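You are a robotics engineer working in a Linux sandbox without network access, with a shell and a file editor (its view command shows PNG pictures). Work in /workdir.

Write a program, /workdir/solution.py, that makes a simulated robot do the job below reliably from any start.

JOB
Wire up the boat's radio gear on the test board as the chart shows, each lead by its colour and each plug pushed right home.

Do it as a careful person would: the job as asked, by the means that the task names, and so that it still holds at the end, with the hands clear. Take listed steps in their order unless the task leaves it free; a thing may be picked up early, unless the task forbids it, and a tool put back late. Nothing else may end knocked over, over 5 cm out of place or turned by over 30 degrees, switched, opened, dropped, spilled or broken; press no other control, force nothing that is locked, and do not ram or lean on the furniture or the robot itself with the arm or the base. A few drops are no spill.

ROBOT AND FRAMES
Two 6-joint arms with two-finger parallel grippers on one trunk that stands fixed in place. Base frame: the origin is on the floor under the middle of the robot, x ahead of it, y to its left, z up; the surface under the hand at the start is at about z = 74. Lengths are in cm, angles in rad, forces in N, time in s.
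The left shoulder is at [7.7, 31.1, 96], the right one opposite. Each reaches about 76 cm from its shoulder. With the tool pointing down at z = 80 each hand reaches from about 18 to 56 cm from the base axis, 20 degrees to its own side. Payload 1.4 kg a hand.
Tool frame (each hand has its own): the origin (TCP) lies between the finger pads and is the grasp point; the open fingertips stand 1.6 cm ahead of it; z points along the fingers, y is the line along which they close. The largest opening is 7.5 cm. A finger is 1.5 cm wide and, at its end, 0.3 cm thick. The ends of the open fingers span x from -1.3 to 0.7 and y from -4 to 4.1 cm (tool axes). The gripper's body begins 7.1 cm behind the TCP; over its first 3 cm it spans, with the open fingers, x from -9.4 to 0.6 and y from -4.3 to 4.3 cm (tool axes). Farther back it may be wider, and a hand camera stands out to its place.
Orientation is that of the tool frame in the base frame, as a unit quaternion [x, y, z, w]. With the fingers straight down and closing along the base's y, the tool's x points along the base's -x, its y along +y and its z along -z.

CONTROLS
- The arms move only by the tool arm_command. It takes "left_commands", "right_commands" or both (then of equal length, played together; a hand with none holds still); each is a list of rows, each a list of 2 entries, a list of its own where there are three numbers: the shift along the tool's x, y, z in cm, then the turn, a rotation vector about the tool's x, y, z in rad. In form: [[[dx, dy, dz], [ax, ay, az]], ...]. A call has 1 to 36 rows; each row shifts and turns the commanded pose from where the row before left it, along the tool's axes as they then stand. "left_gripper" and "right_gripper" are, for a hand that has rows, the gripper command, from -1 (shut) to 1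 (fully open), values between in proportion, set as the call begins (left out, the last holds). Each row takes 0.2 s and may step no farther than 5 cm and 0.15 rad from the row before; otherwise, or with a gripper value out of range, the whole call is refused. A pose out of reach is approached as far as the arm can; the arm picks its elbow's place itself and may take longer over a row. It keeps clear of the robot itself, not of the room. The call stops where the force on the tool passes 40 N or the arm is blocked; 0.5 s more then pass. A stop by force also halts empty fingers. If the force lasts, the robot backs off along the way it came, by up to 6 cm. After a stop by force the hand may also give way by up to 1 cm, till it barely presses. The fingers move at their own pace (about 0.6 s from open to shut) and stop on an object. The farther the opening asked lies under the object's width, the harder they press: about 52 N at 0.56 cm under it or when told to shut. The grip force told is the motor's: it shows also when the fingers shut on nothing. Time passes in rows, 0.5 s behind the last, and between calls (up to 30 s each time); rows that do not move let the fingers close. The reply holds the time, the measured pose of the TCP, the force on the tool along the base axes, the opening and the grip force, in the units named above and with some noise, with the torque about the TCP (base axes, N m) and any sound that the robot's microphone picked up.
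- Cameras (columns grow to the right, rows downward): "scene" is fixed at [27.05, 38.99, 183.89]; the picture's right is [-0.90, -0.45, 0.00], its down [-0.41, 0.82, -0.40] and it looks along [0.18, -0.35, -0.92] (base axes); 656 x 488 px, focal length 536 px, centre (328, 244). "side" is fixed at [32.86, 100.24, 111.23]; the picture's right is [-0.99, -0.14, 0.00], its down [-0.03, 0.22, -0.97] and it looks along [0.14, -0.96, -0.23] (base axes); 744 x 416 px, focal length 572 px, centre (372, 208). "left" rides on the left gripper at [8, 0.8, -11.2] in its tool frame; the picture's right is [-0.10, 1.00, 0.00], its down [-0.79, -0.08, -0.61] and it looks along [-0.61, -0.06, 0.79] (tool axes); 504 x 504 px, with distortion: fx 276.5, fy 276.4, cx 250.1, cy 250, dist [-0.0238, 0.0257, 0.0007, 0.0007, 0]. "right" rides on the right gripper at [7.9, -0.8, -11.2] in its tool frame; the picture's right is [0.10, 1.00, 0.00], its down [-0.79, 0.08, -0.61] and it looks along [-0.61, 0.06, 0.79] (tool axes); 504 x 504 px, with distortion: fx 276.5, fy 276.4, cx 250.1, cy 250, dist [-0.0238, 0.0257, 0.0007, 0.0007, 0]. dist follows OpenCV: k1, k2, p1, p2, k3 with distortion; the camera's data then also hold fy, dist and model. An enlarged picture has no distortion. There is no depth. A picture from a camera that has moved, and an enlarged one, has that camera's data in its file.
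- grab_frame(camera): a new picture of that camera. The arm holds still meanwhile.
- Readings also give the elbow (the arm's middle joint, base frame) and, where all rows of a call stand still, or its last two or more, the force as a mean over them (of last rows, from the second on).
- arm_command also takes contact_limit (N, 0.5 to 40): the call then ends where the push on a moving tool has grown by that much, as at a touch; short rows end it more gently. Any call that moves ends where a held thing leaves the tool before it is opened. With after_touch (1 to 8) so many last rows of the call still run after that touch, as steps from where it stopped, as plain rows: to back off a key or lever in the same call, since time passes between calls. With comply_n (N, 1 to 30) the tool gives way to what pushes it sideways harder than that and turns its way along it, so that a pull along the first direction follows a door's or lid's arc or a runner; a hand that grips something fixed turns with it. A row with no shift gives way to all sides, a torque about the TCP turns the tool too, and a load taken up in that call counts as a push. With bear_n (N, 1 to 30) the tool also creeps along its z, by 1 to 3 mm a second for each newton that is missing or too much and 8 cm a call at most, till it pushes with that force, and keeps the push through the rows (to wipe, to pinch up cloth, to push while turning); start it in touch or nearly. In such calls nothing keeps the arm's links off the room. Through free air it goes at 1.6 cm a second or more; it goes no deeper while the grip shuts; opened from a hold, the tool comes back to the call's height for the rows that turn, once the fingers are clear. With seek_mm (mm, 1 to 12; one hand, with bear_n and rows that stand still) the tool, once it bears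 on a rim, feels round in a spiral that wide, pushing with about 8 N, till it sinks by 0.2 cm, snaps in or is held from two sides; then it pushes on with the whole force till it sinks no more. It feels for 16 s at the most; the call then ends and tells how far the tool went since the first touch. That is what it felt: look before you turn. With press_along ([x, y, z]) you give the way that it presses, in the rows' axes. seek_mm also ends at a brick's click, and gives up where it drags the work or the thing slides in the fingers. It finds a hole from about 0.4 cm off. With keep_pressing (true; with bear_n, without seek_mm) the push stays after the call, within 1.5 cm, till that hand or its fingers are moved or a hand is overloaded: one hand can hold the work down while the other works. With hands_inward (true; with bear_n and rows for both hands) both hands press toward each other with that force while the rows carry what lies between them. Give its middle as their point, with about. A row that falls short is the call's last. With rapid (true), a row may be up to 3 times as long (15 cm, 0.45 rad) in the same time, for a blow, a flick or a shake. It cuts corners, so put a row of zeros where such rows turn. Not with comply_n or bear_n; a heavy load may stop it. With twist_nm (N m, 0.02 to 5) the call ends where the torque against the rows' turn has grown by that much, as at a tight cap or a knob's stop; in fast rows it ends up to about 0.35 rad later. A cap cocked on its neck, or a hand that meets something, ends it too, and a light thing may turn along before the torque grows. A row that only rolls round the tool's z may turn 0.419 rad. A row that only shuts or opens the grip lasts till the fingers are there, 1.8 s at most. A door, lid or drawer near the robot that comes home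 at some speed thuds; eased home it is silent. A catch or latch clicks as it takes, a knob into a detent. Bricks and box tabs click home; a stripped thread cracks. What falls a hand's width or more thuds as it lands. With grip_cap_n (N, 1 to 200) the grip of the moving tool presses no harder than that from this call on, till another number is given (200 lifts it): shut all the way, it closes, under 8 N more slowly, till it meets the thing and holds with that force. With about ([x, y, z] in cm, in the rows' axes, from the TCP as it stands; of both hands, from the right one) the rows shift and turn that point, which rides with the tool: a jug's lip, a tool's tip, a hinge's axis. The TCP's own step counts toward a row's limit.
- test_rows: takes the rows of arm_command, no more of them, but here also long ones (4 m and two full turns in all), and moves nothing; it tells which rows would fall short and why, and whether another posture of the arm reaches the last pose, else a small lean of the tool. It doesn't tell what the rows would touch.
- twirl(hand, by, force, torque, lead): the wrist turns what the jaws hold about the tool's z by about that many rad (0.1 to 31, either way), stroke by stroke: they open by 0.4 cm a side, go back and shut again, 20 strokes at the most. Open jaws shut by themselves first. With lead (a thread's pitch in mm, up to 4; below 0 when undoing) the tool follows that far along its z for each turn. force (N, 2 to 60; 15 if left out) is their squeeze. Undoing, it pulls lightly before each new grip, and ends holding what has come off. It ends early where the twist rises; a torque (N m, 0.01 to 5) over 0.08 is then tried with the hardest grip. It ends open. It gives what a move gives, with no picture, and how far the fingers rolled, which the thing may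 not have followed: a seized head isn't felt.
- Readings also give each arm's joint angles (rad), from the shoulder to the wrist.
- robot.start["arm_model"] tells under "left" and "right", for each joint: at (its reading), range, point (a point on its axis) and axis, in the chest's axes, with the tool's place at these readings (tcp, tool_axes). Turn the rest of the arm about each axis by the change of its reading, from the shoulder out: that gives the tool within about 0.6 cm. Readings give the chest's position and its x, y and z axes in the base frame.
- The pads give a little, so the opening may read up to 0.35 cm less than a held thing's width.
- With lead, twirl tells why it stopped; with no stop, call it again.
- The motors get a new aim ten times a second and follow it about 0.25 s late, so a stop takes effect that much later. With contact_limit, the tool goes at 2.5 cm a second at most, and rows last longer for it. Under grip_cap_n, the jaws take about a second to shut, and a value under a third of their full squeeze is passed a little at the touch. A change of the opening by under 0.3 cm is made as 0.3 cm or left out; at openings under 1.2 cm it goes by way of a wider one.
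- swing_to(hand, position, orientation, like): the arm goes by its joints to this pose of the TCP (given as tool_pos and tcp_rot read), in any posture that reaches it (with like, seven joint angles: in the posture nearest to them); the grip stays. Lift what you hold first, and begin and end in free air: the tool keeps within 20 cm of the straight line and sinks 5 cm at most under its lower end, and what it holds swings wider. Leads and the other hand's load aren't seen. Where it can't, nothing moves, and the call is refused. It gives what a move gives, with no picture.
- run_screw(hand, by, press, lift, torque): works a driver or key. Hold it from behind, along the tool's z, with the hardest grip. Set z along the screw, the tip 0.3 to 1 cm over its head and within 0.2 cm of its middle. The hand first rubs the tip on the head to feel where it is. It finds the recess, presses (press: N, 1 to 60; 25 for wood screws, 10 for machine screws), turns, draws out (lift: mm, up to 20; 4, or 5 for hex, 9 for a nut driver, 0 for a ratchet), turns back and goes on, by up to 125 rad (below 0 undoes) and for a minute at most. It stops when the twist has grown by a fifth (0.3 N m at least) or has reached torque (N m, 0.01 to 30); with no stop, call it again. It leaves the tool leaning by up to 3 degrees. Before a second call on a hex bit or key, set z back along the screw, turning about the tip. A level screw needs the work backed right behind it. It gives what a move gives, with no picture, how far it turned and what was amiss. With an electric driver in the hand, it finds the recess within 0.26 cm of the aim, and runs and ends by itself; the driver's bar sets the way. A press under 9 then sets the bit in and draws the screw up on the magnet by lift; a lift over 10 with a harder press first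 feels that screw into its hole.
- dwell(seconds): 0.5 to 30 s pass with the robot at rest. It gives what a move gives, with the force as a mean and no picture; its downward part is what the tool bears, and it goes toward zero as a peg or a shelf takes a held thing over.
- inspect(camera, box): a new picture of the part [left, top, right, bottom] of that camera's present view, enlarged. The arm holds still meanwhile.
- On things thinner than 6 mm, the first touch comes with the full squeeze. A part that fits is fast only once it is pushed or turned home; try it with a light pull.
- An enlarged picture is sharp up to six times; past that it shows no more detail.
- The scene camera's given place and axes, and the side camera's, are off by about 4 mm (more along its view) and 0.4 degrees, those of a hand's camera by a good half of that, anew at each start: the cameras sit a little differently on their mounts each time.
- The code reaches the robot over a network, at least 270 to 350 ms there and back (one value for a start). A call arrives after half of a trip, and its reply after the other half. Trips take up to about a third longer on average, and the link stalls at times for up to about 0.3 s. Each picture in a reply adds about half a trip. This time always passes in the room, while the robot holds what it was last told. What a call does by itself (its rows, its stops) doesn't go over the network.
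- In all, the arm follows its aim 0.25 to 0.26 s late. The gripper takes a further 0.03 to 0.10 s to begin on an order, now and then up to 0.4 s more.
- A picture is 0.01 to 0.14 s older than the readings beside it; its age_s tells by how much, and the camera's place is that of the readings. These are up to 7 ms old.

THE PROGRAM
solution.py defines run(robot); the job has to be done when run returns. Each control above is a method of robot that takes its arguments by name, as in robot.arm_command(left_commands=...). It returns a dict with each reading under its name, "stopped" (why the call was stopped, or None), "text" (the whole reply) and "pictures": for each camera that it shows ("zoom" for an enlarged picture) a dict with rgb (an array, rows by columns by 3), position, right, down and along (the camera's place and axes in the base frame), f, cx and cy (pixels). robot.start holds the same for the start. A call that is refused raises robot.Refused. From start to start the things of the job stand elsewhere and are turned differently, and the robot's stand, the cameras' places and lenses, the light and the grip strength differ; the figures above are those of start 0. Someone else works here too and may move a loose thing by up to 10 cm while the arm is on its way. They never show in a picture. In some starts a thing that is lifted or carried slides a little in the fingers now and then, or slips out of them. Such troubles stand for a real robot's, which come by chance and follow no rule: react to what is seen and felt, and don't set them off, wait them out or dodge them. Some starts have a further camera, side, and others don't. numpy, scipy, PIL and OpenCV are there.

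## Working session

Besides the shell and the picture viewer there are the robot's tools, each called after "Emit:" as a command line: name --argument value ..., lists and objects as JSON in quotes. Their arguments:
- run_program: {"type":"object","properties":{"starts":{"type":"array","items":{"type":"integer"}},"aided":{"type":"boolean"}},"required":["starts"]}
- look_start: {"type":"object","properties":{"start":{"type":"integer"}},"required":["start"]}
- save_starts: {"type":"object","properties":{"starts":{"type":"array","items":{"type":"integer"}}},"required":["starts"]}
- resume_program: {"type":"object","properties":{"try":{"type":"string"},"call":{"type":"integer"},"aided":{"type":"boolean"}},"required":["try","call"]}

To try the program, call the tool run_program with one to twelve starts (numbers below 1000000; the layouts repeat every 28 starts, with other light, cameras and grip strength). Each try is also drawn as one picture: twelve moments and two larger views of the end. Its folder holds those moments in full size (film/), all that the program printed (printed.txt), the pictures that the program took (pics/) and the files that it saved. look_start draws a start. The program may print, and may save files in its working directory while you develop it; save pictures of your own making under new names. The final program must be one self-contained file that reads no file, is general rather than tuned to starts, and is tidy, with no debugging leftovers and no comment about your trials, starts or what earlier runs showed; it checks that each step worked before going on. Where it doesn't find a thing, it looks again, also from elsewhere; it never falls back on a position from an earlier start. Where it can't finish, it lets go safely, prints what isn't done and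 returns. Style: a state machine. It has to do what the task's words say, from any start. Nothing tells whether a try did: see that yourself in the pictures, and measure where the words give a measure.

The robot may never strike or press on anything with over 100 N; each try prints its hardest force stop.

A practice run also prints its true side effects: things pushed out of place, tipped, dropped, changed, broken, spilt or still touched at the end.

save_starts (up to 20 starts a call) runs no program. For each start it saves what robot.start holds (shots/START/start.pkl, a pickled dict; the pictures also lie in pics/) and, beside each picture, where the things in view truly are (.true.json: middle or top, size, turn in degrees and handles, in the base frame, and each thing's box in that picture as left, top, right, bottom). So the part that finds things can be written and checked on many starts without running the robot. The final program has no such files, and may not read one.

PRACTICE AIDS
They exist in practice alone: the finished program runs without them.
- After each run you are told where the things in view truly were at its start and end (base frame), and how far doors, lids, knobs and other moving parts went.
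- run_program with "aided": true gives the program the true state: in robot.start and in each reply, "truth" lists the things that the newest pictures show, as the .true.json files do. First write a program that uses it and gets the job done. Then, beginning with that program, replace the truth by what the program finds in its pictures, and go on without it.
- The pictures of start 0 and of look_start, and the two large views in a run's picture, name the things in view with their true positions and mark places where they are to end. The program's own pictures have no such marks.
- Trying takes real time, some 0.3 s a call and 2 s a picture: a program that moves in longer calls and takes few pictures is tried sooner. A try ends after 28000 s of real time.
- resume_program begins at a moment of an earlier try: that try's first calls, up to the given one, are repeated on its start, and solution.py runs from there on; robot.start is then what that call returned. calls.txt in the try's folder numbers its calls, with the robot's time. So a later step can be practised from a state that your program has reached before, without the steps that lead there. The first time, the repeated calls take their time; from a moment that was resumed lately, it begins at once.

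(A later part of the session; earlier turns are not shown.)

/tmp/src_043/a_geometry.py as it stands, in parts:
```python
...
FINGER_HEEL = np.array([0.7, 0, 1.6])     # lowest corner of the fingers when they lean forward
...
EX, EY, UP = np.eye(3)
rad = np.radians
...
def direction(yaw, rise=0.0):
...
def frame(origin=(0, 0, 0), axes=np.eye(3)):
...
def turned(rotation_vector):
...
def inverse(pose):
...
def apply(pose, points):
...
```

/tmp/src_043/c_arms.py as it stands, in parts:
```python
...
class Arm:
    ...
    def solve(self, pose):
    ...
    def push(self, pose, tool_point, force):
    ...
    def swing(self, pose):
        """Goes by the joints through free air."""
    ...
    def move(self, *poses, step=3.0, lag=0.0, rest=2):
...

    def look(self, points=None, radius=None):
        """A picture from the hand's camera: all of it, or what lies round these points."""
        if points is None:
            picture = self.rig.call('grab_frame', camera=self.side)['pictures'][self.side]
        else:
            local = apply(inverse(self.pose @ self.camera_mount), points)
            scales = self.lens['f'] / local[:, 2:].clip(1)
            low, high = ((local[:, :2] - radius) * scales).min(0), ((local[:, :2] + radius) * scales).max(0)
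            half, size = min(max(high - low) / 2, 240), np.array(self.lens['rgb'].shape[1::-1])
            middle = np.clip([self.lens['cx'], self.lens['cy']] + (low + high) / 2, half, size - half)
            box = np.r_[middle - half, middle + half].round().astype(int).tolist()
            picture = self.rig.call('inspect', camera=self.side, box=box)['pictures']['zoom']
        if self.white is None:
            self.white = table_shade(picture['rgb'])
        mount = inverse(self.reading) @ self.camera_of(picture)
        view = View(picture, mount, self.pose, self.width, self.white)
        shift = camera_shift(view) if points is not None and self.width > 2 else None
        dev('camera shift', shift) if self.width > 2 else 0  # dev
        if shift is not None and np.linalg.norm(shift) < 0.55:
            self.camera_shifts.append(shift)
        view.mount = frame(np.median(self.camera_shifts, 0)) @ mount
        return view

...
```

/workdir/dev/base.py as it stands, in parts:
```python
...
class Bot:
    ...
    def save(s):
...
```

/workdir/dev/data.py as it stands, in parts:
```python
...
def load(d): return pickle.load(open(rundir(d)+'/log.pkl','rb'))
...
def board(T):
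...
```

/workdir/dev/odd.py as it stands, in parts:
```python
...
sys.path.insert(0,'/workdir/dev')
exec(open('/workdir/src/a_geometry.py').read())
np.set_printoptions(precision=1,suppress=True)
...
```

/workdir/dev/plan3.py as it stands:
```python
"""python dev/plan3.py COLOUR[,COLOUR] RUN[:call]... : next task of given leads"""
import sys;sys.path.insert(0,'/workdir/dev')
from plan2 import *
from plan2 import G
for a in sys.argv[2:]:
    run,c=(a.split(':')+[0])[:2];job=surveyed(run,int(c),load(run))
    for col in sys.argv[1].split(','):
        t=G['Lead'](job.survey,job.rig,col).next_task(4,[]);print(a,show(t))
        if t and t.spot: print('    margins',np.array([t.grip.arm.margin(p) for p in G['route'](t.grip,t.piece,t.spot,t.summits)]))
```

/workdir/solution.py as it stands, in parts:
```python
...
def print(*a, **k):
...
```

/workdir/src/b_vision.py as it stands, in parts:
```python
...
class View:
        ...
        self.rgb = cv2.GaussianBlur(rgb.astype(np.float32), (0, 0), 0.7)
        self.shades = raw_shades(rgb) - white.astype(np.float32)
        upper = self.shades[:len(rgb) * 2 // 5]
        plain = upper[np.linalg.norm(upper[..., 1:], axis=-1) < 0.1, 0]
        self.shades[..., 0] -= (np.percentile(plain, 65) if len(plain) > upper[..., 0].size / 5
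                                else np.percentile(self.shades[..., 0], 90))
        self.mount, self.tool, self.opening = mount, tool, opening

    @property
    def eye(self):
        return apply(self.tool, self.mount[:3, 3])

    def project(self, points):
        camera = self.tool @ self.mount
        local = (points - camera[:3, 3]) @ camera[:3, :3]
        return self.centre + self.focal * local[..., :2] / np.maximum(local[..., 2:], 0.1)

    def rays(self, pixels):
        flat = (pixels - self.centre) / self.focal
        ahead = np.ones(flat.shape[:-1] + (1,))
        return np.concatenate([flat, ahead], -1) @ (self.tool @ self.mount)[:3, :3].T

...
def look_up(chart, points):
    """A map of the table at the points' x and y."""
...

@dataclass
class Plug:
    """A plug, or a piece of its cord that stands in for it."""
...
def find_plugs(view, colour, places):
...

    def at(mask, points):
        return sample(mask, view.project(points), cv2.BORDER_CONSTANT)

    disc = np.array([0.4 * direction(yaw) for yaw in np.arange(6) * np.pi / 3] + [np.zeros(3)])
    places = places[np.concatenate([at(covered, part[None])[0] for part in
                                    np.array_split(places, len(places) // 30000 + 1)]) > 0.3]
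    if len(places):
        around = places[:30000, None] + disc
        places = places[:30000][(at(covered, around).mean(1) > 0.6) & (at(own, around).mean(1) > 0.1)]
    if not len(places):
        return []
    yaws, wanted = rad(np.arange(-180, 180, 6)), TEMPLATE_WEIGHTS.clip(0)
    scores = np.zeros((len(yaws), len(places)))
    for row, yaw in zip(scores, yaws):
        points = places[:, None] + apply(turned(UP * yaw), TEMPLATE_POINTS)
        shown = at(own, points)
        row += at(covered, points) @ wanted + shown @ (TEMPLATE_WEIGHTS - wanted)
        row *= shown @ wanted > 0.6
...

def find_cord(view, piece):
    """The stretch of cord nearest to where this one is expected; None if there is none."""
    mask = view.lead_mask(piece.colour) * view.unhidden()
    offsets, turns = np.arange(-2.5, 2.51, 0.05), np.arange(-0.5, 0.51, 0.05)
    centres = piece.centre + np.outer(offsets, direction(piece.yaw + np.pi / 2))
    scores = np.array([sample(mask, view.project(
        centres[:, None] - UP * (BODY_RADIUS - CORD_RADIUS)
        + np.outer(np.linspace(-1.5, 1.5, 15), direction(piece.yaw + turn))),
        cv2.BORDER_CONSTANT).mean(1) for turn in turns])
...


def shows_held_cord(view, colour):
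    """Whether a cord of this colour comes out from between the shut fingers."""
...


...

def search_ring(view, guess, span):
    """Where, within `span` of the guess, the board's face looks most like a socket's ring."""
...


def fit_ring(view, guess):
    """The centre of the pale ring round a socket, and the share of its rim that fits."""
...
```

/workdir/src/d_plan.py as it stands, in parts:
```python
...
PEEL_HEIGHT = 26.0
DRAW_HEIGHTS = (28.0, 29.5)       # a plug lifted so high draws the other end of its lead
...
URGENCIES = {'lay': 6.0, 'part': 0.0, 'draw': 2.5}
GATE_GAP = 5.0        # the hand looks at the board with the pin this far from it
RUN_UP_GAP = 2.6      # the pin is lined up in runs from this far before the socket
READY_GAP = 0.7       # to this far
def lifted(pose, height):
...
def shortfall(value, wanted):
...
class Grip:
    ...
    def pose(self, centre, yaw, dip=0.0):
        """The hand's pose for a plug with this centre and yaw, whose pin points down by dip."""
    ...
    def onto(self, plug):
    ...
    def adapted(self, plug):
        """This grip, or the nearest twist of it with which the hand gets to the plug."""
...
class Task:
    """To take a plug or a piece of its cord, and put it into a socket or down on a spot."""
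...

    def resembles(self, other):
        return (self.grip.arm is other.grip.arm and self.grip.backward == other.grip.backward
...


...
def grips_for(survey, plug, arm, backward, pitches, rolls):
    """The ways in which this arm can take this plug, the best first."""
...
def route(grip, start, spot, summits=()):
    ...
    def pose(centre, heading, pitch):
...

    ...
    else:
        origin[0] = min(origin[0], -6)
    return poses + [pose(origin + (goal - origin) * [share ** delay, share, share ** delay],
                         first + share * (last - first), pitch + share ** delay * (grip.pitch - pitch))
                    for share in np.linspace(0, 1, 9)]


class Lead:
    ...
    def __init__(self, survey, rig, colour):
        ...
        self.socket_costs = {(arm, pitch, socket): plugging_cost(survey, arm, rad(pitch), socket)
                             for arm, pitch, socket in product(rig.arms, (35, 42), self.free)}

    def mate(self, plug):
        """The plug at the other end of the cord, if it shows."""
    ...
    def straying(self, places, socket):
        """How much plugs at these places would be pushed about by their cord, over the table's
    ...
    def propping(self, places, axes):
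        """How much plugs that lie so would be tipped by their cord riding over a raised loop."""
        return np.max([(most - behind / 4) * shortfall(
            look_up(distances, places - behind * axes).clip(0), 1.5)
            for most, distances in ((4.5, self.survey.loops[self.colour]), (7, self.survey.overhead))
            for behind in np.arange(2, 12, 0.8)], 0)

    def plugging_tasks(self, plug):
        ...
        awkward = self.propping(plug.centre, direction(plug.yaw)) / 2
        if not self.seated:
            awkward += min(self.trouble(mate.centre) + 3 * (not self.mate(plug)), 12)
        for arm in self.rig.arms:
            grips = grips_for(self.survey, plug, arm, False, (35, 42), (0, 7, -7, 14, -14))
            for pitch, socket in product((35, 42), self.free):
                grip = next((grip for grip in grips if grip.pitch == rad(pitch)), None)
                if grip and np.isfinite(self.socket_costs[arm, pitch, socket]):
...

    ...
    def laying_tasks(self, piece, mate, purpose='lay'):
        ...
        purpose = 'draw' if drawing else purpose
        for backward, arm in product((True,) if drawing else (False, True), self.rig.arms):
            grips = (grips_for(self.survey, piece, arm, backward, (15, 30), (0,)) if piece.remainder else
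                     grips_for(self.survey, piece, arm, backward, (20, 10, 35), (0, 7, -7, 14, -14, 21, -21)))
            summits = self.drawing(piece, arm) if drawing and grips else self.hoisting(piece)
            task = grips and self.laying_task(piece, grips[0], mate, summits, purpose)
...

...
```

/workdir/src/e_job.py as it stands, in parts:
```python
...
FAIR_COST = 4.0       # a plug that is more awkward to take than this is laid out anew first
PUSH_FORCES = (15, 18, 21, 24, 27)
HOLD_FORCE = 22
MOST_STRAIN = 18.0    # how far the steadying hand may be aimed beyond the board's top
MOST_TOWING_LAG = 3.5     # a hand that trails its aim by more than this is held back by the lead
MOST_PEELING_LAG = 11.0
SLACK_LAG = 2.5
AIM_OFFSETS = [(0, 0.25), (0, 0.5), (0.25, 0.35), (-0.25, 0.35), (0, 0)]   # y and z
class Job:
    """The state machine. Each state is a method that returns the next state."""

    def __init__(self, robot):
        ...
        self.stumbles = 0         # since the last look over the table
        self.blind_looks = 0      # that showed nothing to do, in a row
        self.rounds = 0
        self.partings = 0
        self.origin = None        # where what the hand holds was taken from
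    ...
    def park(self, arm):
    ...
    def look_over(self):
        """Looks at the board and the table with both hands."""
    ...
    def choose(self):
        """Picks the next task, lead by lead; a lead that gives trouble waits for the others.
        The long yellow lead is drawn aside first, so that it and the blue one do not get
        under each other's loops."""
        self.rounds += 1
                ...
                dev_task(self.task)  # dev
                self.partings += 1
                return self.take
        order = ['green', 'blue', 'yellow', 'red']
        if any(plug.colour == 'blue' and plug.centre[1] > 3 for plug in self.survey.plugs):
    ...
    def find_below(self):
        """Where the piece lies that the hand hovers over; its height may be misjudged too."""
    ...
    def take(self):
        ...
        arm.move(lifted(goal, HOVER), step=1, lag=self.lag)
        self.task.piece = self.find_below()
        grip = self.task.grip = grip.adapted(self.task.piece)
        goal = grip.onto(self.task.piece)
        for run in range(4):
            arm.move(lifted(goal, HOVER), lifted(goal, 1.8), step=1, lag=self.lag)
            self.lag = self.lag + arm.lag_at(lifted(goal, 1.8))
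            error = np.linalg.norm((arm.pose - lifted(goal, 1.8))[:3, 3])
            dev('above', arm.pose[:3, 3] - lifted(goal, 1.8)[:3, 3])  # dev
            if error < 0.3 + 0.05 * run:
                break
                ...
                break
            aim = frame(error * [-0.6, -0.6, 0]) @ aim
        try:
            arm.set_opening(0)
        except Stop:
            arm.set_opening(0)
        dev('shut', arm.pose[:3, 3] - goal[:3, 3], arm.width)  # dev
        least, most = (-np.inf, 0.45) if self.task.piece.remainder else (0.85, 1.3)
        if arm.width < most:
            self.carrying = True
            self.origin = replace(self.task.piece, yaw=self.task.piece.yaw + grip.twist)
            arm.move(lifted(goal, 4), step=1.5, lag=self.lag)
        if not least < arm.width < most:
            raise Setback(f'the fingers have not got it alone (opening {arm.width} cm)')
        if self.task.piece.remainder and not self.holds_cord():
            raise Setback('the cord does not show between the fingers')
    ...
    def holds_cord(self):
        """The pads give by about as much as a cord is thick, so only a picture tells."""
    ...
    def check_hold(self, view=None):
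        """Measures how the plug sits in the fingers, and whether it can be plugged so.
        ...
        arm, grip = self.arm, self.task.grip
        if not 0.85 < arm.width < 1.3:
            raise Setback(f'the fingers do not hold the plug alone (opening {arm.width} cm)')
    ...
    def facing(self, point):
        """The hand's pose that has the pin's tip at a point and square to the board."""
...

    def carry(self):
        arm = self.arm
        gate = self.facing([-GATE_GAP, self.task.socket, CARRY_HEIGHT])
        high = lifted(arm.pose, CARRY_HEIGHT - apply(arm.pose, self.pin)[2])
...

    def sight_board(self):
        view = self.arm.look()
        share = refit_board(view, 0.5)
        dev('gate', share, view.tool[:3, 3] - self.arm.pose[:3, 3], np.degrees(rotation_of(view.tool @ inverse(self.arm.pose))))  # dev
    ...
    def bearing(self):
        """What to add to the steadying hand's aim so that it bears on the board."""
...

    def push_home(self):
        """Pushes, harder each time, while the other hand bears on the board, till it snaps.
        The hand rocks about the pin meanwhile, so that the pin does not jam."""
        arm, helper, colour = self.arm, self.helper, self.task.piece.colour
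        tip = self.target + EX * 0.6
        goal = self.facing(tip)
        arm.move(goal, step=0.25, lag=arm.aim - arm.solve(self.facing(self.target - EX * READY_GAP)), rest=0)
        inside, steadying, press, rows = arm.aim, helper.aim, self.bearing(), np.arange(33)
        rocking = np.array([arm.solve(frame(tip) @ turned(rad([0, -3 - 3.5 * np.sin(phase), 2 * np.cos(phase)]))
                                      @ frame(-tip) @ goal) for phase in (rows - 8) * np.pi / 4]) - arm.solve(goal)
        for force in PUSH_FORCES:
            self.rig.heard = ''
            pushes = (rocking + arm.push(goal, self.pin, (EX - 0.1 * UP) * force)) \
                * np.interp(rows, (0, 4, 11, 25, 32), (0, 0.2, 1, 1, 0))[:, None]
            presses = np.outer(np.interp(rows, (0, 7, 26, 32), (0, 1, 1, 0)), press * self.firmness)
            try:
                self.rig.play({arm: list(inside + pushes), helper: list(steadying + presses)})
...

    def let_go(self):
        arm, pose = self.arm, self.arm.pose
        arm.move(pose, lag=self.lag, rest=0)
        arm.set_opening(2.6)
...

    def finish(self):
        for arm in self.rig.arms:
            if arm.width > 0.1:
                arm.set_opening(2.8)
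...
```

```bash
cd /workdir; sed -n '60,224p' src/b_vision.py; ./build.sh final; awk 'length>100{print FILENAME":"FNR": "length}' src/*.py | wc -l; awk 'length>100 && !/# dev$/{print FILENAME":"FNR": "$0}' src/*.py; python -m pyflakes solution.py 2>&1 | head
```

```text
    def scale_at(self, points):
        """Pixels per cm."""
        return self.focal / np.linalg.norm(points - self.eye, axis=-1)

    def unhidden(self):
        """1 where the hand does not hide the room."""
        mask = np.ones(self.shades.shape[:2], np.float32)
        parts = [[[x, y, z] for x in (-9.4, 0.8) for y in (-6.5, 6.5) for z in (-6.8, -16)]]
        for sign, pair in product((1, -1), zip(FINGER_SECTIONS, FINGER_SECTIONS[1:])):
            parts.append([[x, sign * (self.opening / 2 + y), z + 0.35] for z, front, thick in pair
                          for x in (front, 0.8) for y in (-0.25, thick + 0.25)])
        for corners in parts:
            outline = np.clip(self.project(apply(self.tool, corners)), -4000, 4000)
            cv2.fillConvexPoly(mask, cv2.convexHull(outline.astype(np.int32)), 0)
        return mask

    def lead_mask(self, colour):
        """From 0 to 1, how much each pixel has a lead's colour."""
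        own = np.array(LEAD_SHADES[colour], np.float32)
        along = self.shades[..., 1:] @ own / (own @ own)
        aside = abs(self.shades[..., 1:] @ np.array([-own[1], own[0]])) / (own @ own)
        return np.clip(2.2 * (along - aside) - 0.35, 0, 1)


# ---------------------------------------------------------------------------- the board
def cast(origin, rays):
    """For each ray: the row of BOARD_SHADES that it meets, and after how many ray lengths."""
    slope = 1 / np.where(abs(rays) < 1e-9, 1e-9, rays)[..., None, :]
    low, high = (BOARD_BOXES[:, :3] - origin) * slope, (BOARD_BOXES[:, 3:] - origin) * slope
    entries = np.minimum(low, high)
    near, far = entries.max(-1), np.maximum(low, high).min(-1)
    lengths = np.where((near < far) & (near > 0), near, np.inf)
    box, length = lengths.argmin(-1), lengths.min(-1)
    top = np.take_along_axis(entries.argmax(-1), box[..., None], -1)[..., 0] == 2
    return np.where(np.isfinite(length), box + len(BOARD_BOXES) * top, -1), length


def board_edges():
    """Points along the edges of the board's boxes, and the edges' directions."""
    points, tangents = [], []
    for box, axis in product(BOARD_BOXES, range(3)):
        first, second = [other for other in range(3) if other != axis]
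        run = np.arange(box[axis] + 0.4, box[axis + 3] - 0.3, 0.8 if axis == 1 else 0.45)
        for a, b in product(box[first::3], box[second::3]):
            edge = np.empty((len(run), 3))
            edge[:, axis], edge[:, first], edge[:, second] = run, a, b
            points.append(edge)
            tangents.append(np.tile(np.eye(3)[axis], (len(run), 1)))
    return np.vstack(points), np.vstack(tangents)


EDGE_POINTS, EDGE_TANGENTS = board_edges()


def search_board(view, span, swing):
    """Shifts and turns the view over the table to where the modules' colours fit best."""
    patches = {-1: [[-2.5, y, 0] for y in range(-26, 27, 2)],
               0: [[0, y, 1.2] for y in range(-26, 27)]}
    for index, box in enumerate(BOARD_BOXES[1:], 1):
        across = np.arange(box[1] + 0.5, box[4])
        patches[index] = [[0, y, z] for y in across for z in (2.7, box[5] - 0.5)]
        patches[index + len(BOARD_BOXES)] = [[x, y, box[5]] for y in across for x in (0.5, 3.8, 6)]
    small, free = view.shades[::2, ::2], view.unhidden()[::2, ::2]
    likeness = {row: free * (np.exp(-(((small - BOARD_SHADES[row]) * SHADE_WEIGHTS) ** 2).sum(-1)
                                    / 0.06) - 0.25) for row in patches}
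    shifts = np.array([[x, y, 0] for x in np.arange(-span, span + 0.1, 0.6)
                       for y in np.arange(-span, span + 0.1, 0.6)])
    best, board = -np.inf, np.eye(4)
    for yaw in np.arange(-swing, swing + 0.01, 0.035):
        scores = sum(sample(cv2.GaussianBlur(likeness[row].astype(np.float32), (0, 0), 1),
                            view.project(shifts[:, None] + apply(turned(UP * yaw), points)) / 2,
                            cv2.BORDER_CONSTANT).sum(1) for row, points in patches.items())
        if scores.max() > best:
            best, board = scores.max(), frame(shifts[scores.argmax()]) @ turned(UP * yaw)
    view.tool = inverse(board) @ view.tool


def locate_steps(profiles, half):
    """In each row of values: where they fall most between neighbouring windows, counted
    from the row's middle, and by how much."""
    sums = np.cumsum(np.pad(profiles, ((0, 0), (1, 0))), 1)
    falls = (2 * sums[:, half:-half] - sums[:, :-2 * half] - sums[:, 2 * half:]) / half
    nearness = 1 - 0.25 * np.linspace(-1, 1, falls.shape[1]) ** 2
    at = (falls * nearness).argmax(1).clip(1, falls.shape[1] - 2)
    before, peak, after = (falls[np.arange(len(at)), at + step] for step in (-1, 0, 1))
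    fraction = np.clip((before - after) / np.minimum(2 * (before - 2 * peak + after), -1e-6), -1, 1)
    return at + fraction - (falls.shape[1] - 1) / 2, peak


def match_board_edges(view, free, reach):
    """The board's visible edge points, where the picture has them, their normals there,
    and which of them were found."""
    pixels = view.project(EDGE_POINTS)
    normals = unit(view.project(EDGE_POINTS + 0.05 * EDGE_TANGENTS) - pixels)[:, ::-1] * [1, -1]
    back, fore = (cast(view.eye, view.rays(pixels + step * normals))[0] for step in (-1.5, 1.5))
    shown = ((back != fore) & (cast(view.eye, EDGE_POINTS - view.eye)[1] > 0.99)
             & (sample(free, pixels[None], cv2.BORDER_CONSTANT)[0] > 0.99))
    points, pixels, normals = EDGE_POINTS[shown], pixels[shown], normals[shown]
    if len(points) == 0:
        return points, pixels, normals, np.zeros(0, bool)
    base = BOARD_SHADES[fore[shown]] * SHADE_WEIGHTS
    contrast = BOARD_SHADES[back[shown]] * SHADE_WEIGHTS - base
    scale = view.scale_at(points)
    window = max(0.25, 3.2 / np.median(scale))
    spacing = (reach + window) * scale / 30
    lines = pixels[:, None] + np.outer(spacing, np.arange(-30, 31))[..., None] * normals[:, None]
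    shades = sample(view.shades, lines) * SHADE_WEIGHTS - base[:, None]
    profiles = (shades * contrast[:, None]).sum(-1) / (contrast ** 2).sum(-1)[:, None]
    offsets, falls = locate_steps(profiles.clip(-0.5, 1.5), round(30 * window / (reach + window)))
    return points, pixels + (offsets * spacing)[:, None] * normals, normals, falls > 0.3


def fit_board(view, expected, slack):
    """Moves the view until the board's edges fit; returns the share that do. The hand is
    thought to be near `expected`, give or take `slack` for the board's place on the table."""
    spread = np.array([0.05 + slack / 50, 0.04, 0.04, 0.6 + slack, 0.6 + slack, 0.45])
    pivot, free = apply(expected, SKEW_PIVOT), view.unhidden()

    def place(state):
        view.tool = (frame(pivot + state[3:]) @ turned(UP * state[0]) @ turned([*state[1:3], 0])
                     @ frame(-pivot) @ expected)

    def errors():
        return ((view.project(points) - pixels) * normals).sum(1)

    def residuals(state):
        place(state)
        return np.r_[0.6 * robust(errors() / tolerance)[found], state / spread]

    turn = rotation_of(view.tool @ inverse(expected))
    state = np.r_[turn[2], turn[:2], apply(view.tool, SKEW_PIVOT) - pivot]
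    for reach in (1.3, 0.9, 0.6, 0.4, 0.25):
        points, pixels, normals, found = match_board_edges(view, free, reach)
        if found.sum() < 30:
            return 0.0
        tolerance = np.maximum(0.8, reach * view.scale_at(points) / 4)
        state = best_fit(residuals, state, spread.clip(0, 1))
        place(state)
    return (found & (abs(errors()) < np.maximum(1.2, 0.1 * view.scale_at(points)))).mean()


def refit_board(view, slack):
    """The best of fit_board from several starts round where the hand is thought to be."""
    expected, fits = view.tool, []
    changes = np.diag([1, 1.2, 0.06])
    for (x, y, yaw), z in product([np.zeros(3), *changes, *-changes], (0, -1.2, 1.2)):
        view.tool = (frame(expected[:3, 3] + [x, y, z]) @ turned(UP * yaw)
                     @ frame(-expected[:3, 3]) @ expected)
        fits.append((fit_board(view, expected, slack), view.tool))
    dev('refit', np.array([share for share, _ in fits]))  # dev
    share, view.tool = max(fits, key=lambda fit: fit[0])
    return share


# ---------------------------------------------------------------------------- the table
CELL = 0.2
MAP_ORIGIN = np.array([-34.0, -54.0])
MAP_POINTS = np.moveaxis(np.mgrid[:280, :540], 0, -1) * CELL + MAP_ORIGIN


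def cells_of(points):
    cells = np.round((np.asarray(points)[..., :2] - MAP_ORIGIN) / CELL).astype(int)
    return tuple(np.moveaxis(cells.clip(0, np.array(MAP_POINTS.shape[:2]) - 1), -1, 0))

29
src/b_vision.py:285:         places = places[:30000][(at(covered, around).mean(1) > 0.6) & (at(own, around).mean(1) > 0.1)]
src/c_arms.py:132:             low, high = ((local[:, :2] - radius) * scales).min(0), ((local[:, :2] + radius) * scales).max(0)
src/c_arms.py:134:             middle = np.clip([self.lens['cx'], self.lens['cy']] + (low + high) / 2, half, size - half)
src/d_plan.py:147:                 options.append((abs(apart - 19) / 8 + pitch / 20 - x + 5 * shortfall(room, 1), pose))
src/d_plan.py:165:         return grip.pose(centre, heading + np.pi * grip.backward) @ turned(EY * (grip.pitch - pitch))
src/d_plan.py:179:                          first + share * (last - first), pitch + share ** delay * (grip.pitch - pitch))
src/d_plan.py:224:             summits = np.array([-3, y, PEEL_HEIGHT]), np.array([x, y, DRAW_HEIGHTS[int(lane < 6.5)]])
src/d_plan.py:262:             for most, distances in ((4.5, self.survey.loops[self.colour]), (7, self.survey.overhead))
src/d_plan.py:277:                     yield Task(plug, grip, cost + (not self.seated) * self.straying(mate.centre, socket),
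src/d_plan.py:371:                 plug = replace(spot, centre=spot.centre + 0.8 * piece.remainder * direction(spot.yaw))
src/d_plan.py:385:             grips = (grips_for(self.survey, piece, arm, backward, (15, 30), (0,)) if piece.remainder else
src/d_plan.py:386:                      grips_for(self.survey, piece, arm, backward, (20, 10, 35), (0, 7, -7, 14, -14, 21, -21)))
src/e_job.py:161:         return Plug(piece.colour, state[:3], state[3], dip=np.clip(-1.3 * (state[4] + 0.04), 0, 0.5))
src/e_job.py:186:             arm.move(*[lifted(aim, height - depth) for height in (0, 0, 0.4)], step=0.5, lag=self.lag)
src/e_job.py:308:         view = self.arm.look([*self.held_ends, self.socket - UP * span, self.socket + UP * span], 1.2 + span / 2)
src/e_job.py:310:         centre, share = fit_ring(view, search_ring(view, self.socket, span) if span else self.socket)
src/e_job.py:338:             arm.move(frame(EX * (READY_GAP - RUN_UP_GAP)) @ goal, goal, step=(0.7, 0.3), lag=self.lag)
src/e_job.py:352:         press = helper.push(self.holding, FINGER_HEEL, HOLD_FORCE * (-UP - 0.2 * heading - 0.1 * EX))
src/e_job.py:366:         arm.move(goal, step=0.25, lag=arm.aim - arm.solve(self.facing(self.target - EX * READY_GAP)), rest=0)
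src/e_job.py:368:         rocking = np.array([arm.solve(frame(tip) @ turned(rad([0, -3 - 3.5 * np.sin(phase), 2 * np.cos(phase)]))
src/e_job.py:369:                                       @ frame(-tip) @ goal) for phase in (rows - 8) * np.pi / 4]) - arm.solve(goal)
python3.13: No module named pyflakes
```

```bash
cd /workdir; grep -H "heard" runs/0[34]*/dev.txt | awk '{print $3,$4,$5}' | sort | uniq -c | sort -rn; grep -H "heard.*pop" runs/0[234]*/dev.txt | cut -c1-80; grep -H "heard.*thud" runs/04*/dev.txt | cut -c1-80
```

```text
    432 snap  
      2 thud, thud 
      2 thud  
      1 thud, thud, thud,
      1 pop  
runs/021_start8/dev.txt:374 heard pop
runs/028_start2/dev.txt:190 heard pop
runs/028_start4/dev.txt:124 heard pop
runs/046_start143/dev.txt:29 heard pop
runs/042_start104/dev.txt:402 heard thud
runs/043_start137/dev.txt:211 heard thud
```

```bash
cd /workdir; cp -r src /tmp/src_046; python - <<'E'
def sub(f,a,b):
    s=open(f).read(); assert s.count(a)==1,(f,a,s.count(a)); open(f,'w').write(s.replace(a,b))
A,B,C,D,J=['src/'+n for n in('a_geometry.py','b_vision.py','c_arms.py','d_plan.py','e_job.py')]
sub(B,'''        around = places[:30000, None] + disc
        places = places[:30000][(at(covered, around).mean(1) > 0.6) & (at(own, around).mean(1) > 0.1)]
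''','''        places = places[:30000]
        around = places[:, None] + disc
        places = places[(at(covered, around).mean(1) > 0.6) & (at(own, around).mean(1) > 0.1)]
''')
sub(C,'''    def look(self, points=None, radius=None):
''','''    def box_round(self, points, radius):
        """The square part of the camera's picture that shows these points and what is near."""
        local = apply(inverse(self.pose @ self.camera_mount), points)
        scales = self.lens['f'] / local[:, 2:].clip(1)
        low = ((local[:, :2] - radius) * scales).min(0)
        high = ((local[:, :2] + radius) * scales).max(0)
        half, size = min(max(high - low) / 2, 240), np.array(self.lens['rgb'].shape[1::-1])
        middle = np.clip([self.lens['cx'], self.lens['cy']] + (low + high) / 2, half, size - half)
        return np.r_[middle - half, middle + half].round().astype(int).tolist()

    def look(self, points=None, radius=None):
''')
sub(C,'''            local = apply(inverse(self.pose @ self.camera_mount), points)
            scales = self.lens['f'] / local[:, 2:].clip(1)
            low, high = ((local[:, :2] - radius) * scales).min(0), ((local[:, :2] + radius) * scales).max(0)
            half, size = min(max(high - low) / 2, 240), np.array(self.lens['rgb'].shape[1::-1])
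            middle = np.clip([self.lens['cx'], self.lens['cy']] + (low + high) / 2, half, size - half)
            box = np.r_[middle - half, middle + half].round().astype(int).tolist()
''','''            box = self.box_round(points, radius)
''')
sub(D,'''                options.append((abs(apart - 19) / 8 + pitch / 20 - x + 5 * shortfall(room, 1), pose))
''','''                cost = abs(apart - 19) / 8 + pitch / 20 - x + 5 * shortfall(room, 1)
                options.append((cost, pose))
''')
sub(D,'''        return grip.pose(centre, heading + np.pi * grip.backward) @ turned(EY * (grip.pitch - pitch))
''','''        return (grip.pose(centre, heading + np.pi * grip.backward)
                @ turned(EY * (grip.pitch - pitch)))
''')
sub(D,'''    return poses + [pose(origin + (goal - origin) * [share ** delay, share, share ** delay],
                         first + share * (last - first), pitch + share ** delay * (grip.pitch - pitch))
                    for share in np.linspace(0, 1, 9)]
''','''    for share in np.linspace(0, 1, 9):
        late = share ** delay
        poses.append(pose(origin + (goal - origin) * [late, share, late],
                          first + share * (last - first), pitch + late * (grip.pitch - pitch)))
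    return poses
''')
sub(D,'''            summits = np.array([-3, y, PEEL_HEIGHT]), np.array([x, y, DRAW_HEIGHTS[int(lane < 6.5)]])
''','''            height = DRAW_HEIGHTS[int(lane < 6.5)]
            summits = np.array([-3, y, PEEL_HEIGHT]), np.array([x, y, height])
''')
sub(D,'''        return np.max([(most - behind / 4) * shortfall(
            look_up(distances, places - behind * axes).clip(0), 1.5)
            for most, distances in ((4.5, self.survey.loops[self.colour]), (7, self.survey.overhead))
            for behind in np.arange(2, 12, 0.8)], 0)
''','''        props = (4.5, self.survey.loops[self.colour]), (7, self.survey.overhead)
        return np.max([(most - behind / 4)
                       * shortfall(look_up(distances, places - behind * axes).clip(0), 1.5)
                       for most, distances in props for behind in np.arange(2, 12, 0.8)], 0)
''')
sub(D,'''                    yield Task(plug, grip, cost + (not self.seated) * self.straying(mate.centre, socket),
                               socket)
''','''                    if not self.seated:
                        cost += self.straying(mate.centre, socket)
                    yield Task(plug, grip, cost, socket)
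''')
sub(D,'''                plug = replace(spot, centre=spot.centre + 0.8 * piece.remainder * direction(spot.yaw))
''','''                ahead = 0.8 * piece.remainder * direction(spot.yaw)
                plug = replace(spot, centre=spot.centre + ahead)
''')
sub(D,'''        for backward, arm in product((True,) if drawing else (False, True), self.rig.arms):
            grips = (grips_for(self.survey, piece, arm, backward, (15, 30), (0,)) if piece.remainder else
                     grips_for(self.survey, piece, arm, backward, (20, 10, 35), (0, 7, -7, 14, -14, 21, -21)))
''','''        leans = CORD_LEANS if piece.remainder else LAYING_LEANS
        for backward, arm in product((True,) if drawing else (False, True), self.rig.arms):
            grips = grips_for(self.survey, piece, arm, backward, *leans)
''')
sub(D,'''            grips = grips_for(self.survey, plug, arm, False, (35, 42), (0, 7, -7, 14, -14))
            for pitch, socket in product((35, 42), self.free):
''','''            grips = grips_for(self.survey, plug, arm, False, *PLUGGING_LEANS)
            for pitch, socket in product(PLUGGING_LEANS[0], self.free):
''')
sub(D,'''                             for arm, pitch, socket in product(rig.arms, (35, 42), self.free)}
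''','''                             for arm, pitch, socket
                             in product(rig.arms, PLUGGING_LEANS[0], self.free)}
''')
sub(D,'''GATE_GAP = 5.0 ''','''# The pitches and rolls, in degrees and the best first, with which the hand takes a plug to put
# it in, a plug to lay it down, or a cord.
PLUGGING_LEANS = (35, 42), (0, 7, -7, 14, -14)
LAYING_LEANS = (20, 10, 35), (0, 7, -7, 14, -14, 21, -21)
CORD_LEANS = (15, 30), (0,)
GATE_GAP = 5.0 ''')

sub(J,'''        The long yellow lead is drawn aside first, so that it and the blue one do not get
        under each other's loops."""''','''        The long yellow lead is drawn aside first, so that it and the blue one do not get
        under each other's loops; blue goes before green if it lies where green is laid out."""''')
sub(J,'''                self.partings += 1
                return self.take
''','''                self.partings += 1
                return self.hover
''')
sub(J,'''                    self.blind_looks = 0
                    return self.take
''','''                    self.blind_looks = 0
                    return self.hover
''')
sub(J,'''        return Plug(piece.colour, state[:3], state[3], dip=np.clip(-1.3 * (state[4] + 0.04), 0, 0.5))

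    def take(self):
        arm, grip = self.arm, self.task.grip
        self.park(self.helper)
        goal = grip.onto(self.task.piece)
        arm.swing(lifted(goal, 16))
        arm.opening = grip.opening
''','''        dip = np.clip(-1.3 * (state[4] + 0.04), 0, 0.5)
        return Plug(piece.colour, state[:3], state[3], dip=dip)

    def hover(self):
        """Brings the open hand over the piece, and finds it anew from there."""
        arm, task = self.arm, self.task
        self.park(self.helper)
        goal = task.goal
        arm.swing(lifted(goal, 16))
        arm.opening = task.grip.opening
''')
sub(J,'''        self.task.piece = self.find_below()
        grip = self.task.grip = grip.adapted(self.task.piece)
        goal = grip.onto(self.task.piece)
        for run in range(4):
''','''        task.piece = self.find_below()
        task.grip = task.grip.adapted(task.piece)
        return self.descend

    def descend(self):
        """Settles the fingers just above the piece, then lowers them till they feel the table."""
        arm, goal = self.arm, self.task.goal
        for run in range(4):
''')
sub(J,'''            arm.move(*[lifted(aim, height - depth) for height in (0, 0, 0.4)], step=0.5, lag=self.lag)
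''','''            dab = [lifted(aim, height - depth) for height in (0, 0, 0.4)]
            arm.move(*dab, step=0.5, lag=self.lag)
''')
sub(J,'''            aim = frame(error * [-0.6, -0.6, 0]) @ aim
        try:
''','''            aim = frame(error * [-0.6, -0.6, 0]) @ aim
        return self.take

    def take(self):
        """Shuts the fingers, lifts a little, and checks what they hold."""
        arm, piece, grip, goal = self.arm, self.task.piece, self.task.grip, self.task.goal
        try:
''')
sub(J,'''        least, most = (-np.inf, 0.45) if self.task.piece.remainder else (0.85, 1.3)
        if arm.width < most:
            self.carrying = True
            self.origin = replace(self.task.piece, yaw=self.task.piece.yaw + grip.twist)
''','''        least, most = CORD_WIDTHS if piece.remainder else PLUG_WIDTHS
        if arm.width < most:
            self.carrying = True
            self.origin = replace(piece, yaw=piece.yaw + grip.twist)
''')
sub(J,'''        if self.task.piece.remainder and not self.holds_cord():''','''        if piece.remainder and not self.holds_cord():''')
sub(J,'''        if not 0.85 < arm.width < 1.3:''','''        if not PLUG_WIDTHS[0] < arm.width < PLUG_WIDTHS[1]:''')
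sub(J,'''PUSH_FORCES = ''','''PLUG_WIDTHS = (0.85, 1.3)         # what the opening reads with a plug alone in the fingers
CORD_WIDTHS = (-np.inf, 0.45)     # and with a cord
PUSH_FORCES = ''')
sub(D,'''    def resembles(self, other):''','''    @property
    def goal(self):
        """The hand's pose in which it takes the piece."""
        return self.grip.onto(self.piece)

    def resembles(self, other):''')
sub(J,'''        view = self.arm.look([*self.held_ends, self.socket - UP * span, self.socket + UP * span], 1.2 + span / 2)
        self.check_hold(view)
        centre, share = fit_ring(view, search_ring(view, self.socket, span) if span else self.socket)
''','''        points = [*self.held_ends, self.socket - UP * span, self.socket + UP * span]
        view = self.arm.look(points, 1.2 + span / 2)
        self.check_hold(view)
        guess = search_ring(view, self.socket, span) if span else self.socket
        centre, share = fit_ring(view, guess)
''')
sub(J,'''            arm.move(frame(EX * (READY_GAP - RUN_UP_GAP)) @ goal, goal, step=(0.7, 0.3), lag=self.lag)
''','''            start = frame(EX * (READY_GAP - RUN_UP_GAP)) @ goal
            arm.move(start, goal, step=(0.7, 0.3), lag=self.lag)
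''')
sub(J,'''        press = helper.push(self.holding, FINGER_HEEL, HOLD_FORCE * (-UP - 0.2 * heading - 0.1 * EX))
''','''        force = HOLD_FORCE * (-UP - 0.2 * heading - 0.1 * EX)
        press = helper.push(self.holding, FINGER_HEEL, force)
''')
sub(J,'''    def push_home(self):
        """Pushes, harder each time, while the other hand bears on the board, till it snaps.
        The hand rocks about the pin meanwhile, so that the pin does not jam."""
        arm, helper, colour = self.arm, self.helper, self.task.piece.colour
        tip = self.target + EX * 0.6
        goal = self.facing(tip)
        arm.move(goal, step=0.25, lag=arm.aim - arm.solve(self.facing(self.target - EX * READY_GAP)), rest=0)
        inside, steadying, press, rows = arm.aim, helper.aim, self.bearing(), np.arange(33)
        rocking = np.array([arm.solve(frame(tip) @ turned(rad([0, -3 - 3.5 * np.sin(phase), 2 * np.cos(phase)]))
                                      @ frame(-tip) @ goal) for phase in (rows - 8) * np.pi / 4]) - arm.solve(goal)
        for force in PUSH_FORCES:
            self.rig.heard = ''
            pushes = (rocking + arm.push(goal, self.pin, (EX - 0.1 * UP) * force)) \\
                * np.interp(rows, (0, 4, 11, 25, 32), (0, 0.2, 1, 1, 0))[:, None]
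            presses = np.outer(np.interp(rows, (0, 7, 26, 32), (0, 1, 1, 0)), press * self.firmness)
''','''    def rocking(self, tip):
        """What to add to the aim, row by row, to rock the hand about the pin's tip, mostly
        nose up, so that the pin does not jam as the soft wrist gives."""
        goal = self.facing(tip)
        turns = [rad([0, -3 - 3.5 * np.sin(phase), 2 * np.cos(phase)])
                 for phase in (PUSH_ROWS - 8) * np.pi / 4]
        aims = [self.arm.solve(frame(tip) @ turned(turn) @ frame(-tip) @ goal) for turn in turns]
        return np.array(aims) - self.arm.solve(goal)

    def push_home(self):
        """Pushes, harder each time, while the other hand bears on the board, till it snaps."""
        arm, helper, colour = self.arm, self.helper, self.task.piece.colour
        tip = self.target + EX * 0.6
        goal, ready = self.facing(tip), self.facing(self.target - EX * READY_GAP)
        arm.move(goal, step=0.25, lag=arm.aim - arm.solve(ready), rest=0)
        inside, steadying, press, rocking = arm.aim, helper.aim, self.bearing(), self.rocking(tip)
        for force in PUSH_FORCES:
            self.rig.heard = ''
            pushes = PUSH_RAMP * (rocking + arm.push(goal, self.pin, (EX - 0.1 * UP) * force))
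            presses = HOLD_RAMP * press * self.firmness
''')
sub(J,'''HOLD_FORCE = 22
''','''HOLD_FORCE = 22
PUSH_ROWS = np.arange(33)         # one push: both forces rise and fall within a single call
PUSH_RAMP = np.interp(PUSH_ROWS, (0, 4, 11, 25, 32), (0, 0.2, 1, 1, 0))[:, None]
HOLD_RAMP = np.interp(PUSH_ROWS, (0, 7, 26, 32), (0, 1, 1, 0))[:, None]
''')
sub(J,'''    def carry(self):
''','''    def carry(self):
        """Lifts the plug over the other leads to before its socket."""
''')
sub(J,'''    def sight_board(self):
''','''    def sight_board(self):
        """Measures anew, in this posture, where the hand is before the board."""
''')
sub(J,'''    def let_go(self):
''','''    def let_go(self):
        """Opens the fingers round the seated plug and lifts both hands off."""
''')
sub(J,'''    def finish(self):
''','''    def finish(self):
        """Leaves both hands empty and clear of the board."""
''')
sub(J,'''    """The state machine. Each state is a method that returns the next state."""
''','''    """The state machine. Each state is a method that returns the next state:

    look_over -> choose -> hover -> descend -> take -> lay_down -> look_over, or
    take -> carry -> sight_board -> steady_board -> approach -> line_up -> push_home -> let_go
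    -> look_over. A setback in any state leads to recover, and choose leads at last to finish.
    """
''')
E
./build.sh final; awk 'length>100{print FILENAME":"FNR": "$0}' solution.py; python - <<'E'
import ast,re
s=open('/workdir/solution.py').read();t=ast.parse(s)
names=set()
for n in ast.walk(t):
    if isinstance(n,(ast.FunctionDef,ast.ClassDef)): names.add(n.name)
    if isinstance(n,ast.Name) and isinstance(n.ctx,ast.Store): names.add(n.id)
    if isinstance(n,ast.Attribute) and isinstance(n.ctx,ast.Store): names.add(n.attr)
    if isinstance(n,ast.alias): names.add(n.name)
print([n for n in names if len(re.findall(r'\b%s\b'%re.escape(n),s))<2])
print(re.findall(r'.*\bdev\w*.*',s))
E
sed -n '/^def map_points/,/^class Survey/p' src/b_vision.py | head -5; sed -n '/^def cells_of/,/^def look_up/p' src/b_vision.py;  sed -n '/^def map_points/,/^class Survey/p' src/b_vision.py; sed -n '1,45p' src/e_job.py
```

```text
['numpy']
[]
def map_points(height):
    return np.dstack([MAP_POINTS, np.full(MAP_POINTS.shape[:2], height)])


def distance_to(region):
def cells_of(points):
    cells = np.round((np.asarray(points)[..., :2] - MAP_ORIGIN) / CELL).astype(int)
    return tuple(np.moveaxis(cells.clip(0, np.array(MAP_POINTS.shape[:2]) - 1), -1, 0))


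def look_up(chart, points):
def map_points(height):
    return np.dstack([MAP_POINTS, np.full(MAP_POINTS.shape[:2], height)])


def distance_to(region):
    """Signed distance of each cell of the map from a region."""
    if not region.any():
        return np.full(region.shape, 99.0)
    outside, inside = (cv2.distanceTransform(part.astype(np.uint8), cv2.DIST_L2, 5)
                       for part in (~region, region))
    return (outside - inside) * CELL


def without_thin_parts(region, radius):
    return distance_to(distance_to(region) < -radius) < radius


def find_wall(view, board):
    """The y, in the base frame, at which the table ends on the right."""
    ys = board[1, 3] - np.arange(36, 62, CELL)
    points = np.stack(np.broadcast_arrays(np.arange(32, 60.0)[:, None], ys, TABLE_HEIGHT), -1)
    pixels = view.project(apply(inverse(board), points))
    shown = sample(view.unhidden(), pixels, cv2.BORDER_CONSTANT) > 0.99
    shades = ndimage.uniform_filter1d(sample(view.shades, pixels) * [0.5, 1, 1], 3, axis=1)
    steps = np.ma.array(shades[:, 4:] - shades[:, :-4],
                        mask=np.dstack([~(shown[:, 4:] & shown[:, :-4])] * 3))
    sizes = np.linalg.norm(np.ma.median(steps, 0).filled(0), axis=1) * (steps.count(0)[:, 0] > 7)
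    dev('wall', ys[2 + sizes.argmax()], sizes.max(), np.sort(sizes[abs(np.arange(len(sizes)) - sizes.argmax()) > 6])[-1])  # dev
    return ys[2 + sizes.argmax()] if sizes.max() > 0.05 else ys[-1]


class Survey:
# ---------------------------------------------------------------------------- the job
LOOKOUTS = [(-21, 24, 27), (-21, 15, 29), (-17, 31, 29), (-24, 9, 30)]      # of the left hand
MOST_ROUNDS = 45
FAIR_COST = 4.0       # a plug that is more awkward to take than this is laid out anew first
PLUG_WIDTHS = (0.85, 1.3)         # what the opening reads with a plug alone in the fingers
CORD_WIDTHS = (-np.inf, 0.45)     # and with a cord
PUSH_FORCES = (15, 18, 21, 24, 27)
HOLD_FORCE = 22
PUSH_ROWS = np.arange(33)         # one push: both forces rise and fall within a single call
PUSH_RAMP = np.interp(PUSH_ROWS, (0, 4, 11, 25, 32), (0, 0.2, 1, 1, 0))[:, None]
HOLD_RAMP = np.interp(PUSH_ROWS, (0, 7, 26, 32), (0, 1, 1, 0))[:, None]
MOST_STRAIN = 18.0    # how far the steadying hand may be aimed beyond the board's top
MOST_TOWING_LAG = 3.5     # a hand that trails its aim by more than this is held back by the lead
MOST_PEELING_LAG = 11.0
SLACK_LAG = 2.5
AIM_OFFSETS = [(0, 0.25), (0, 0.5), (0.25, 0.35), (-0.25, 0.35), (0, 0)]   # y and z


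class Job:
    """The state machine. Each state is a method that returns the next state:

    look_over -> choose -> hover -> descend -> take -> lay_down -> look_over, or
    take -> carry -> sight_board -> steady_board -> approach -> line_up -> push_home -> let_go
    -> look_over. A setback in any state leads to recover, and choose leads at last to finish.
    """

    def __init__(self, robot):
        self.rig = Rig(robot)
        self.seated = {}          # socket: colour of the plug that is home in it
        self.survey = None
        self.task = None
        self.carrying = False
        self.hold = None          # the held plug's frame in the hand's
        self.holding = None       # the pose of the hand that steadies the board
        self.firmness = 1.0       # the share of its full press that this hand can give
        self.socket = None        # where the socket was last sighted
        self.lag = 0.0
        self.misses = 0           # of the held plug
        self.stumbles = 0         # since the last look over the table
        self.blind_looks = 0      # that showed nothing to do, in a row
        self.rounds = 0
        self.partings = 0
        self.origin = None        # where what the hand holds was taken from
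        self.tried = []           # all tasks so far
        self.efforts = dict.fromkeys(CHART, 0)    # tasks since a lead's last plug went home
```

```bash
cd /workdir; python - <<'E'
import re
f='src/b_vision.py';s=open(f).read()
def cut(name):
    global s
    m=re.search(r'^def %s\(.*?\n\n\n'%name,s,re.S|re.M);s=s[:m.start()]+s[m.end():];return m.group(0)
cord=cut('find_cord')+cut('shows_held_cord')
maps=cut('map_points')+cut('distance_to')+cut('without_thin_parts')
s=s.replace('@dataclass\nclass Plug:',maps+'@dataclass\nclass Plug:')
s=s.replace('def search_ring(',cord+'def search_ring(')
open(f,'w').write(s)
E
./build.sh; python dev/plan3.py red 044_start143:368 044_start143:433; python - <<'E'
import sys,json,glob,numpy as np;sys.path.insert(0,'/workdir/dev')
from plan2 import *
from plan2 import G
import pickle
log=pickle.load(open('/workdir/runs/046_start143/log.pkl','rb'))
from PIL import Image
Image.fromarray(log[17][2]['pictures']['zoom']['rgb']).save('/workdir/v/t.png')
E
```

```text
044_start143:368 red [ -9.6 -33. ] -168 right [20.  0.  0.] back=1 op 3.2 cost 5.5 sock None rem 0 spot [-14.4   3.4] 120 summit [[-3.0, -34.0, 26.0], [-21.0, -34.0, 28.0]]
    margins [0.46 0.5  0.42 0.53 0.5  0.45 0.39 0.35 0.36 0.36 0.22]
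044_start143:433 None
```

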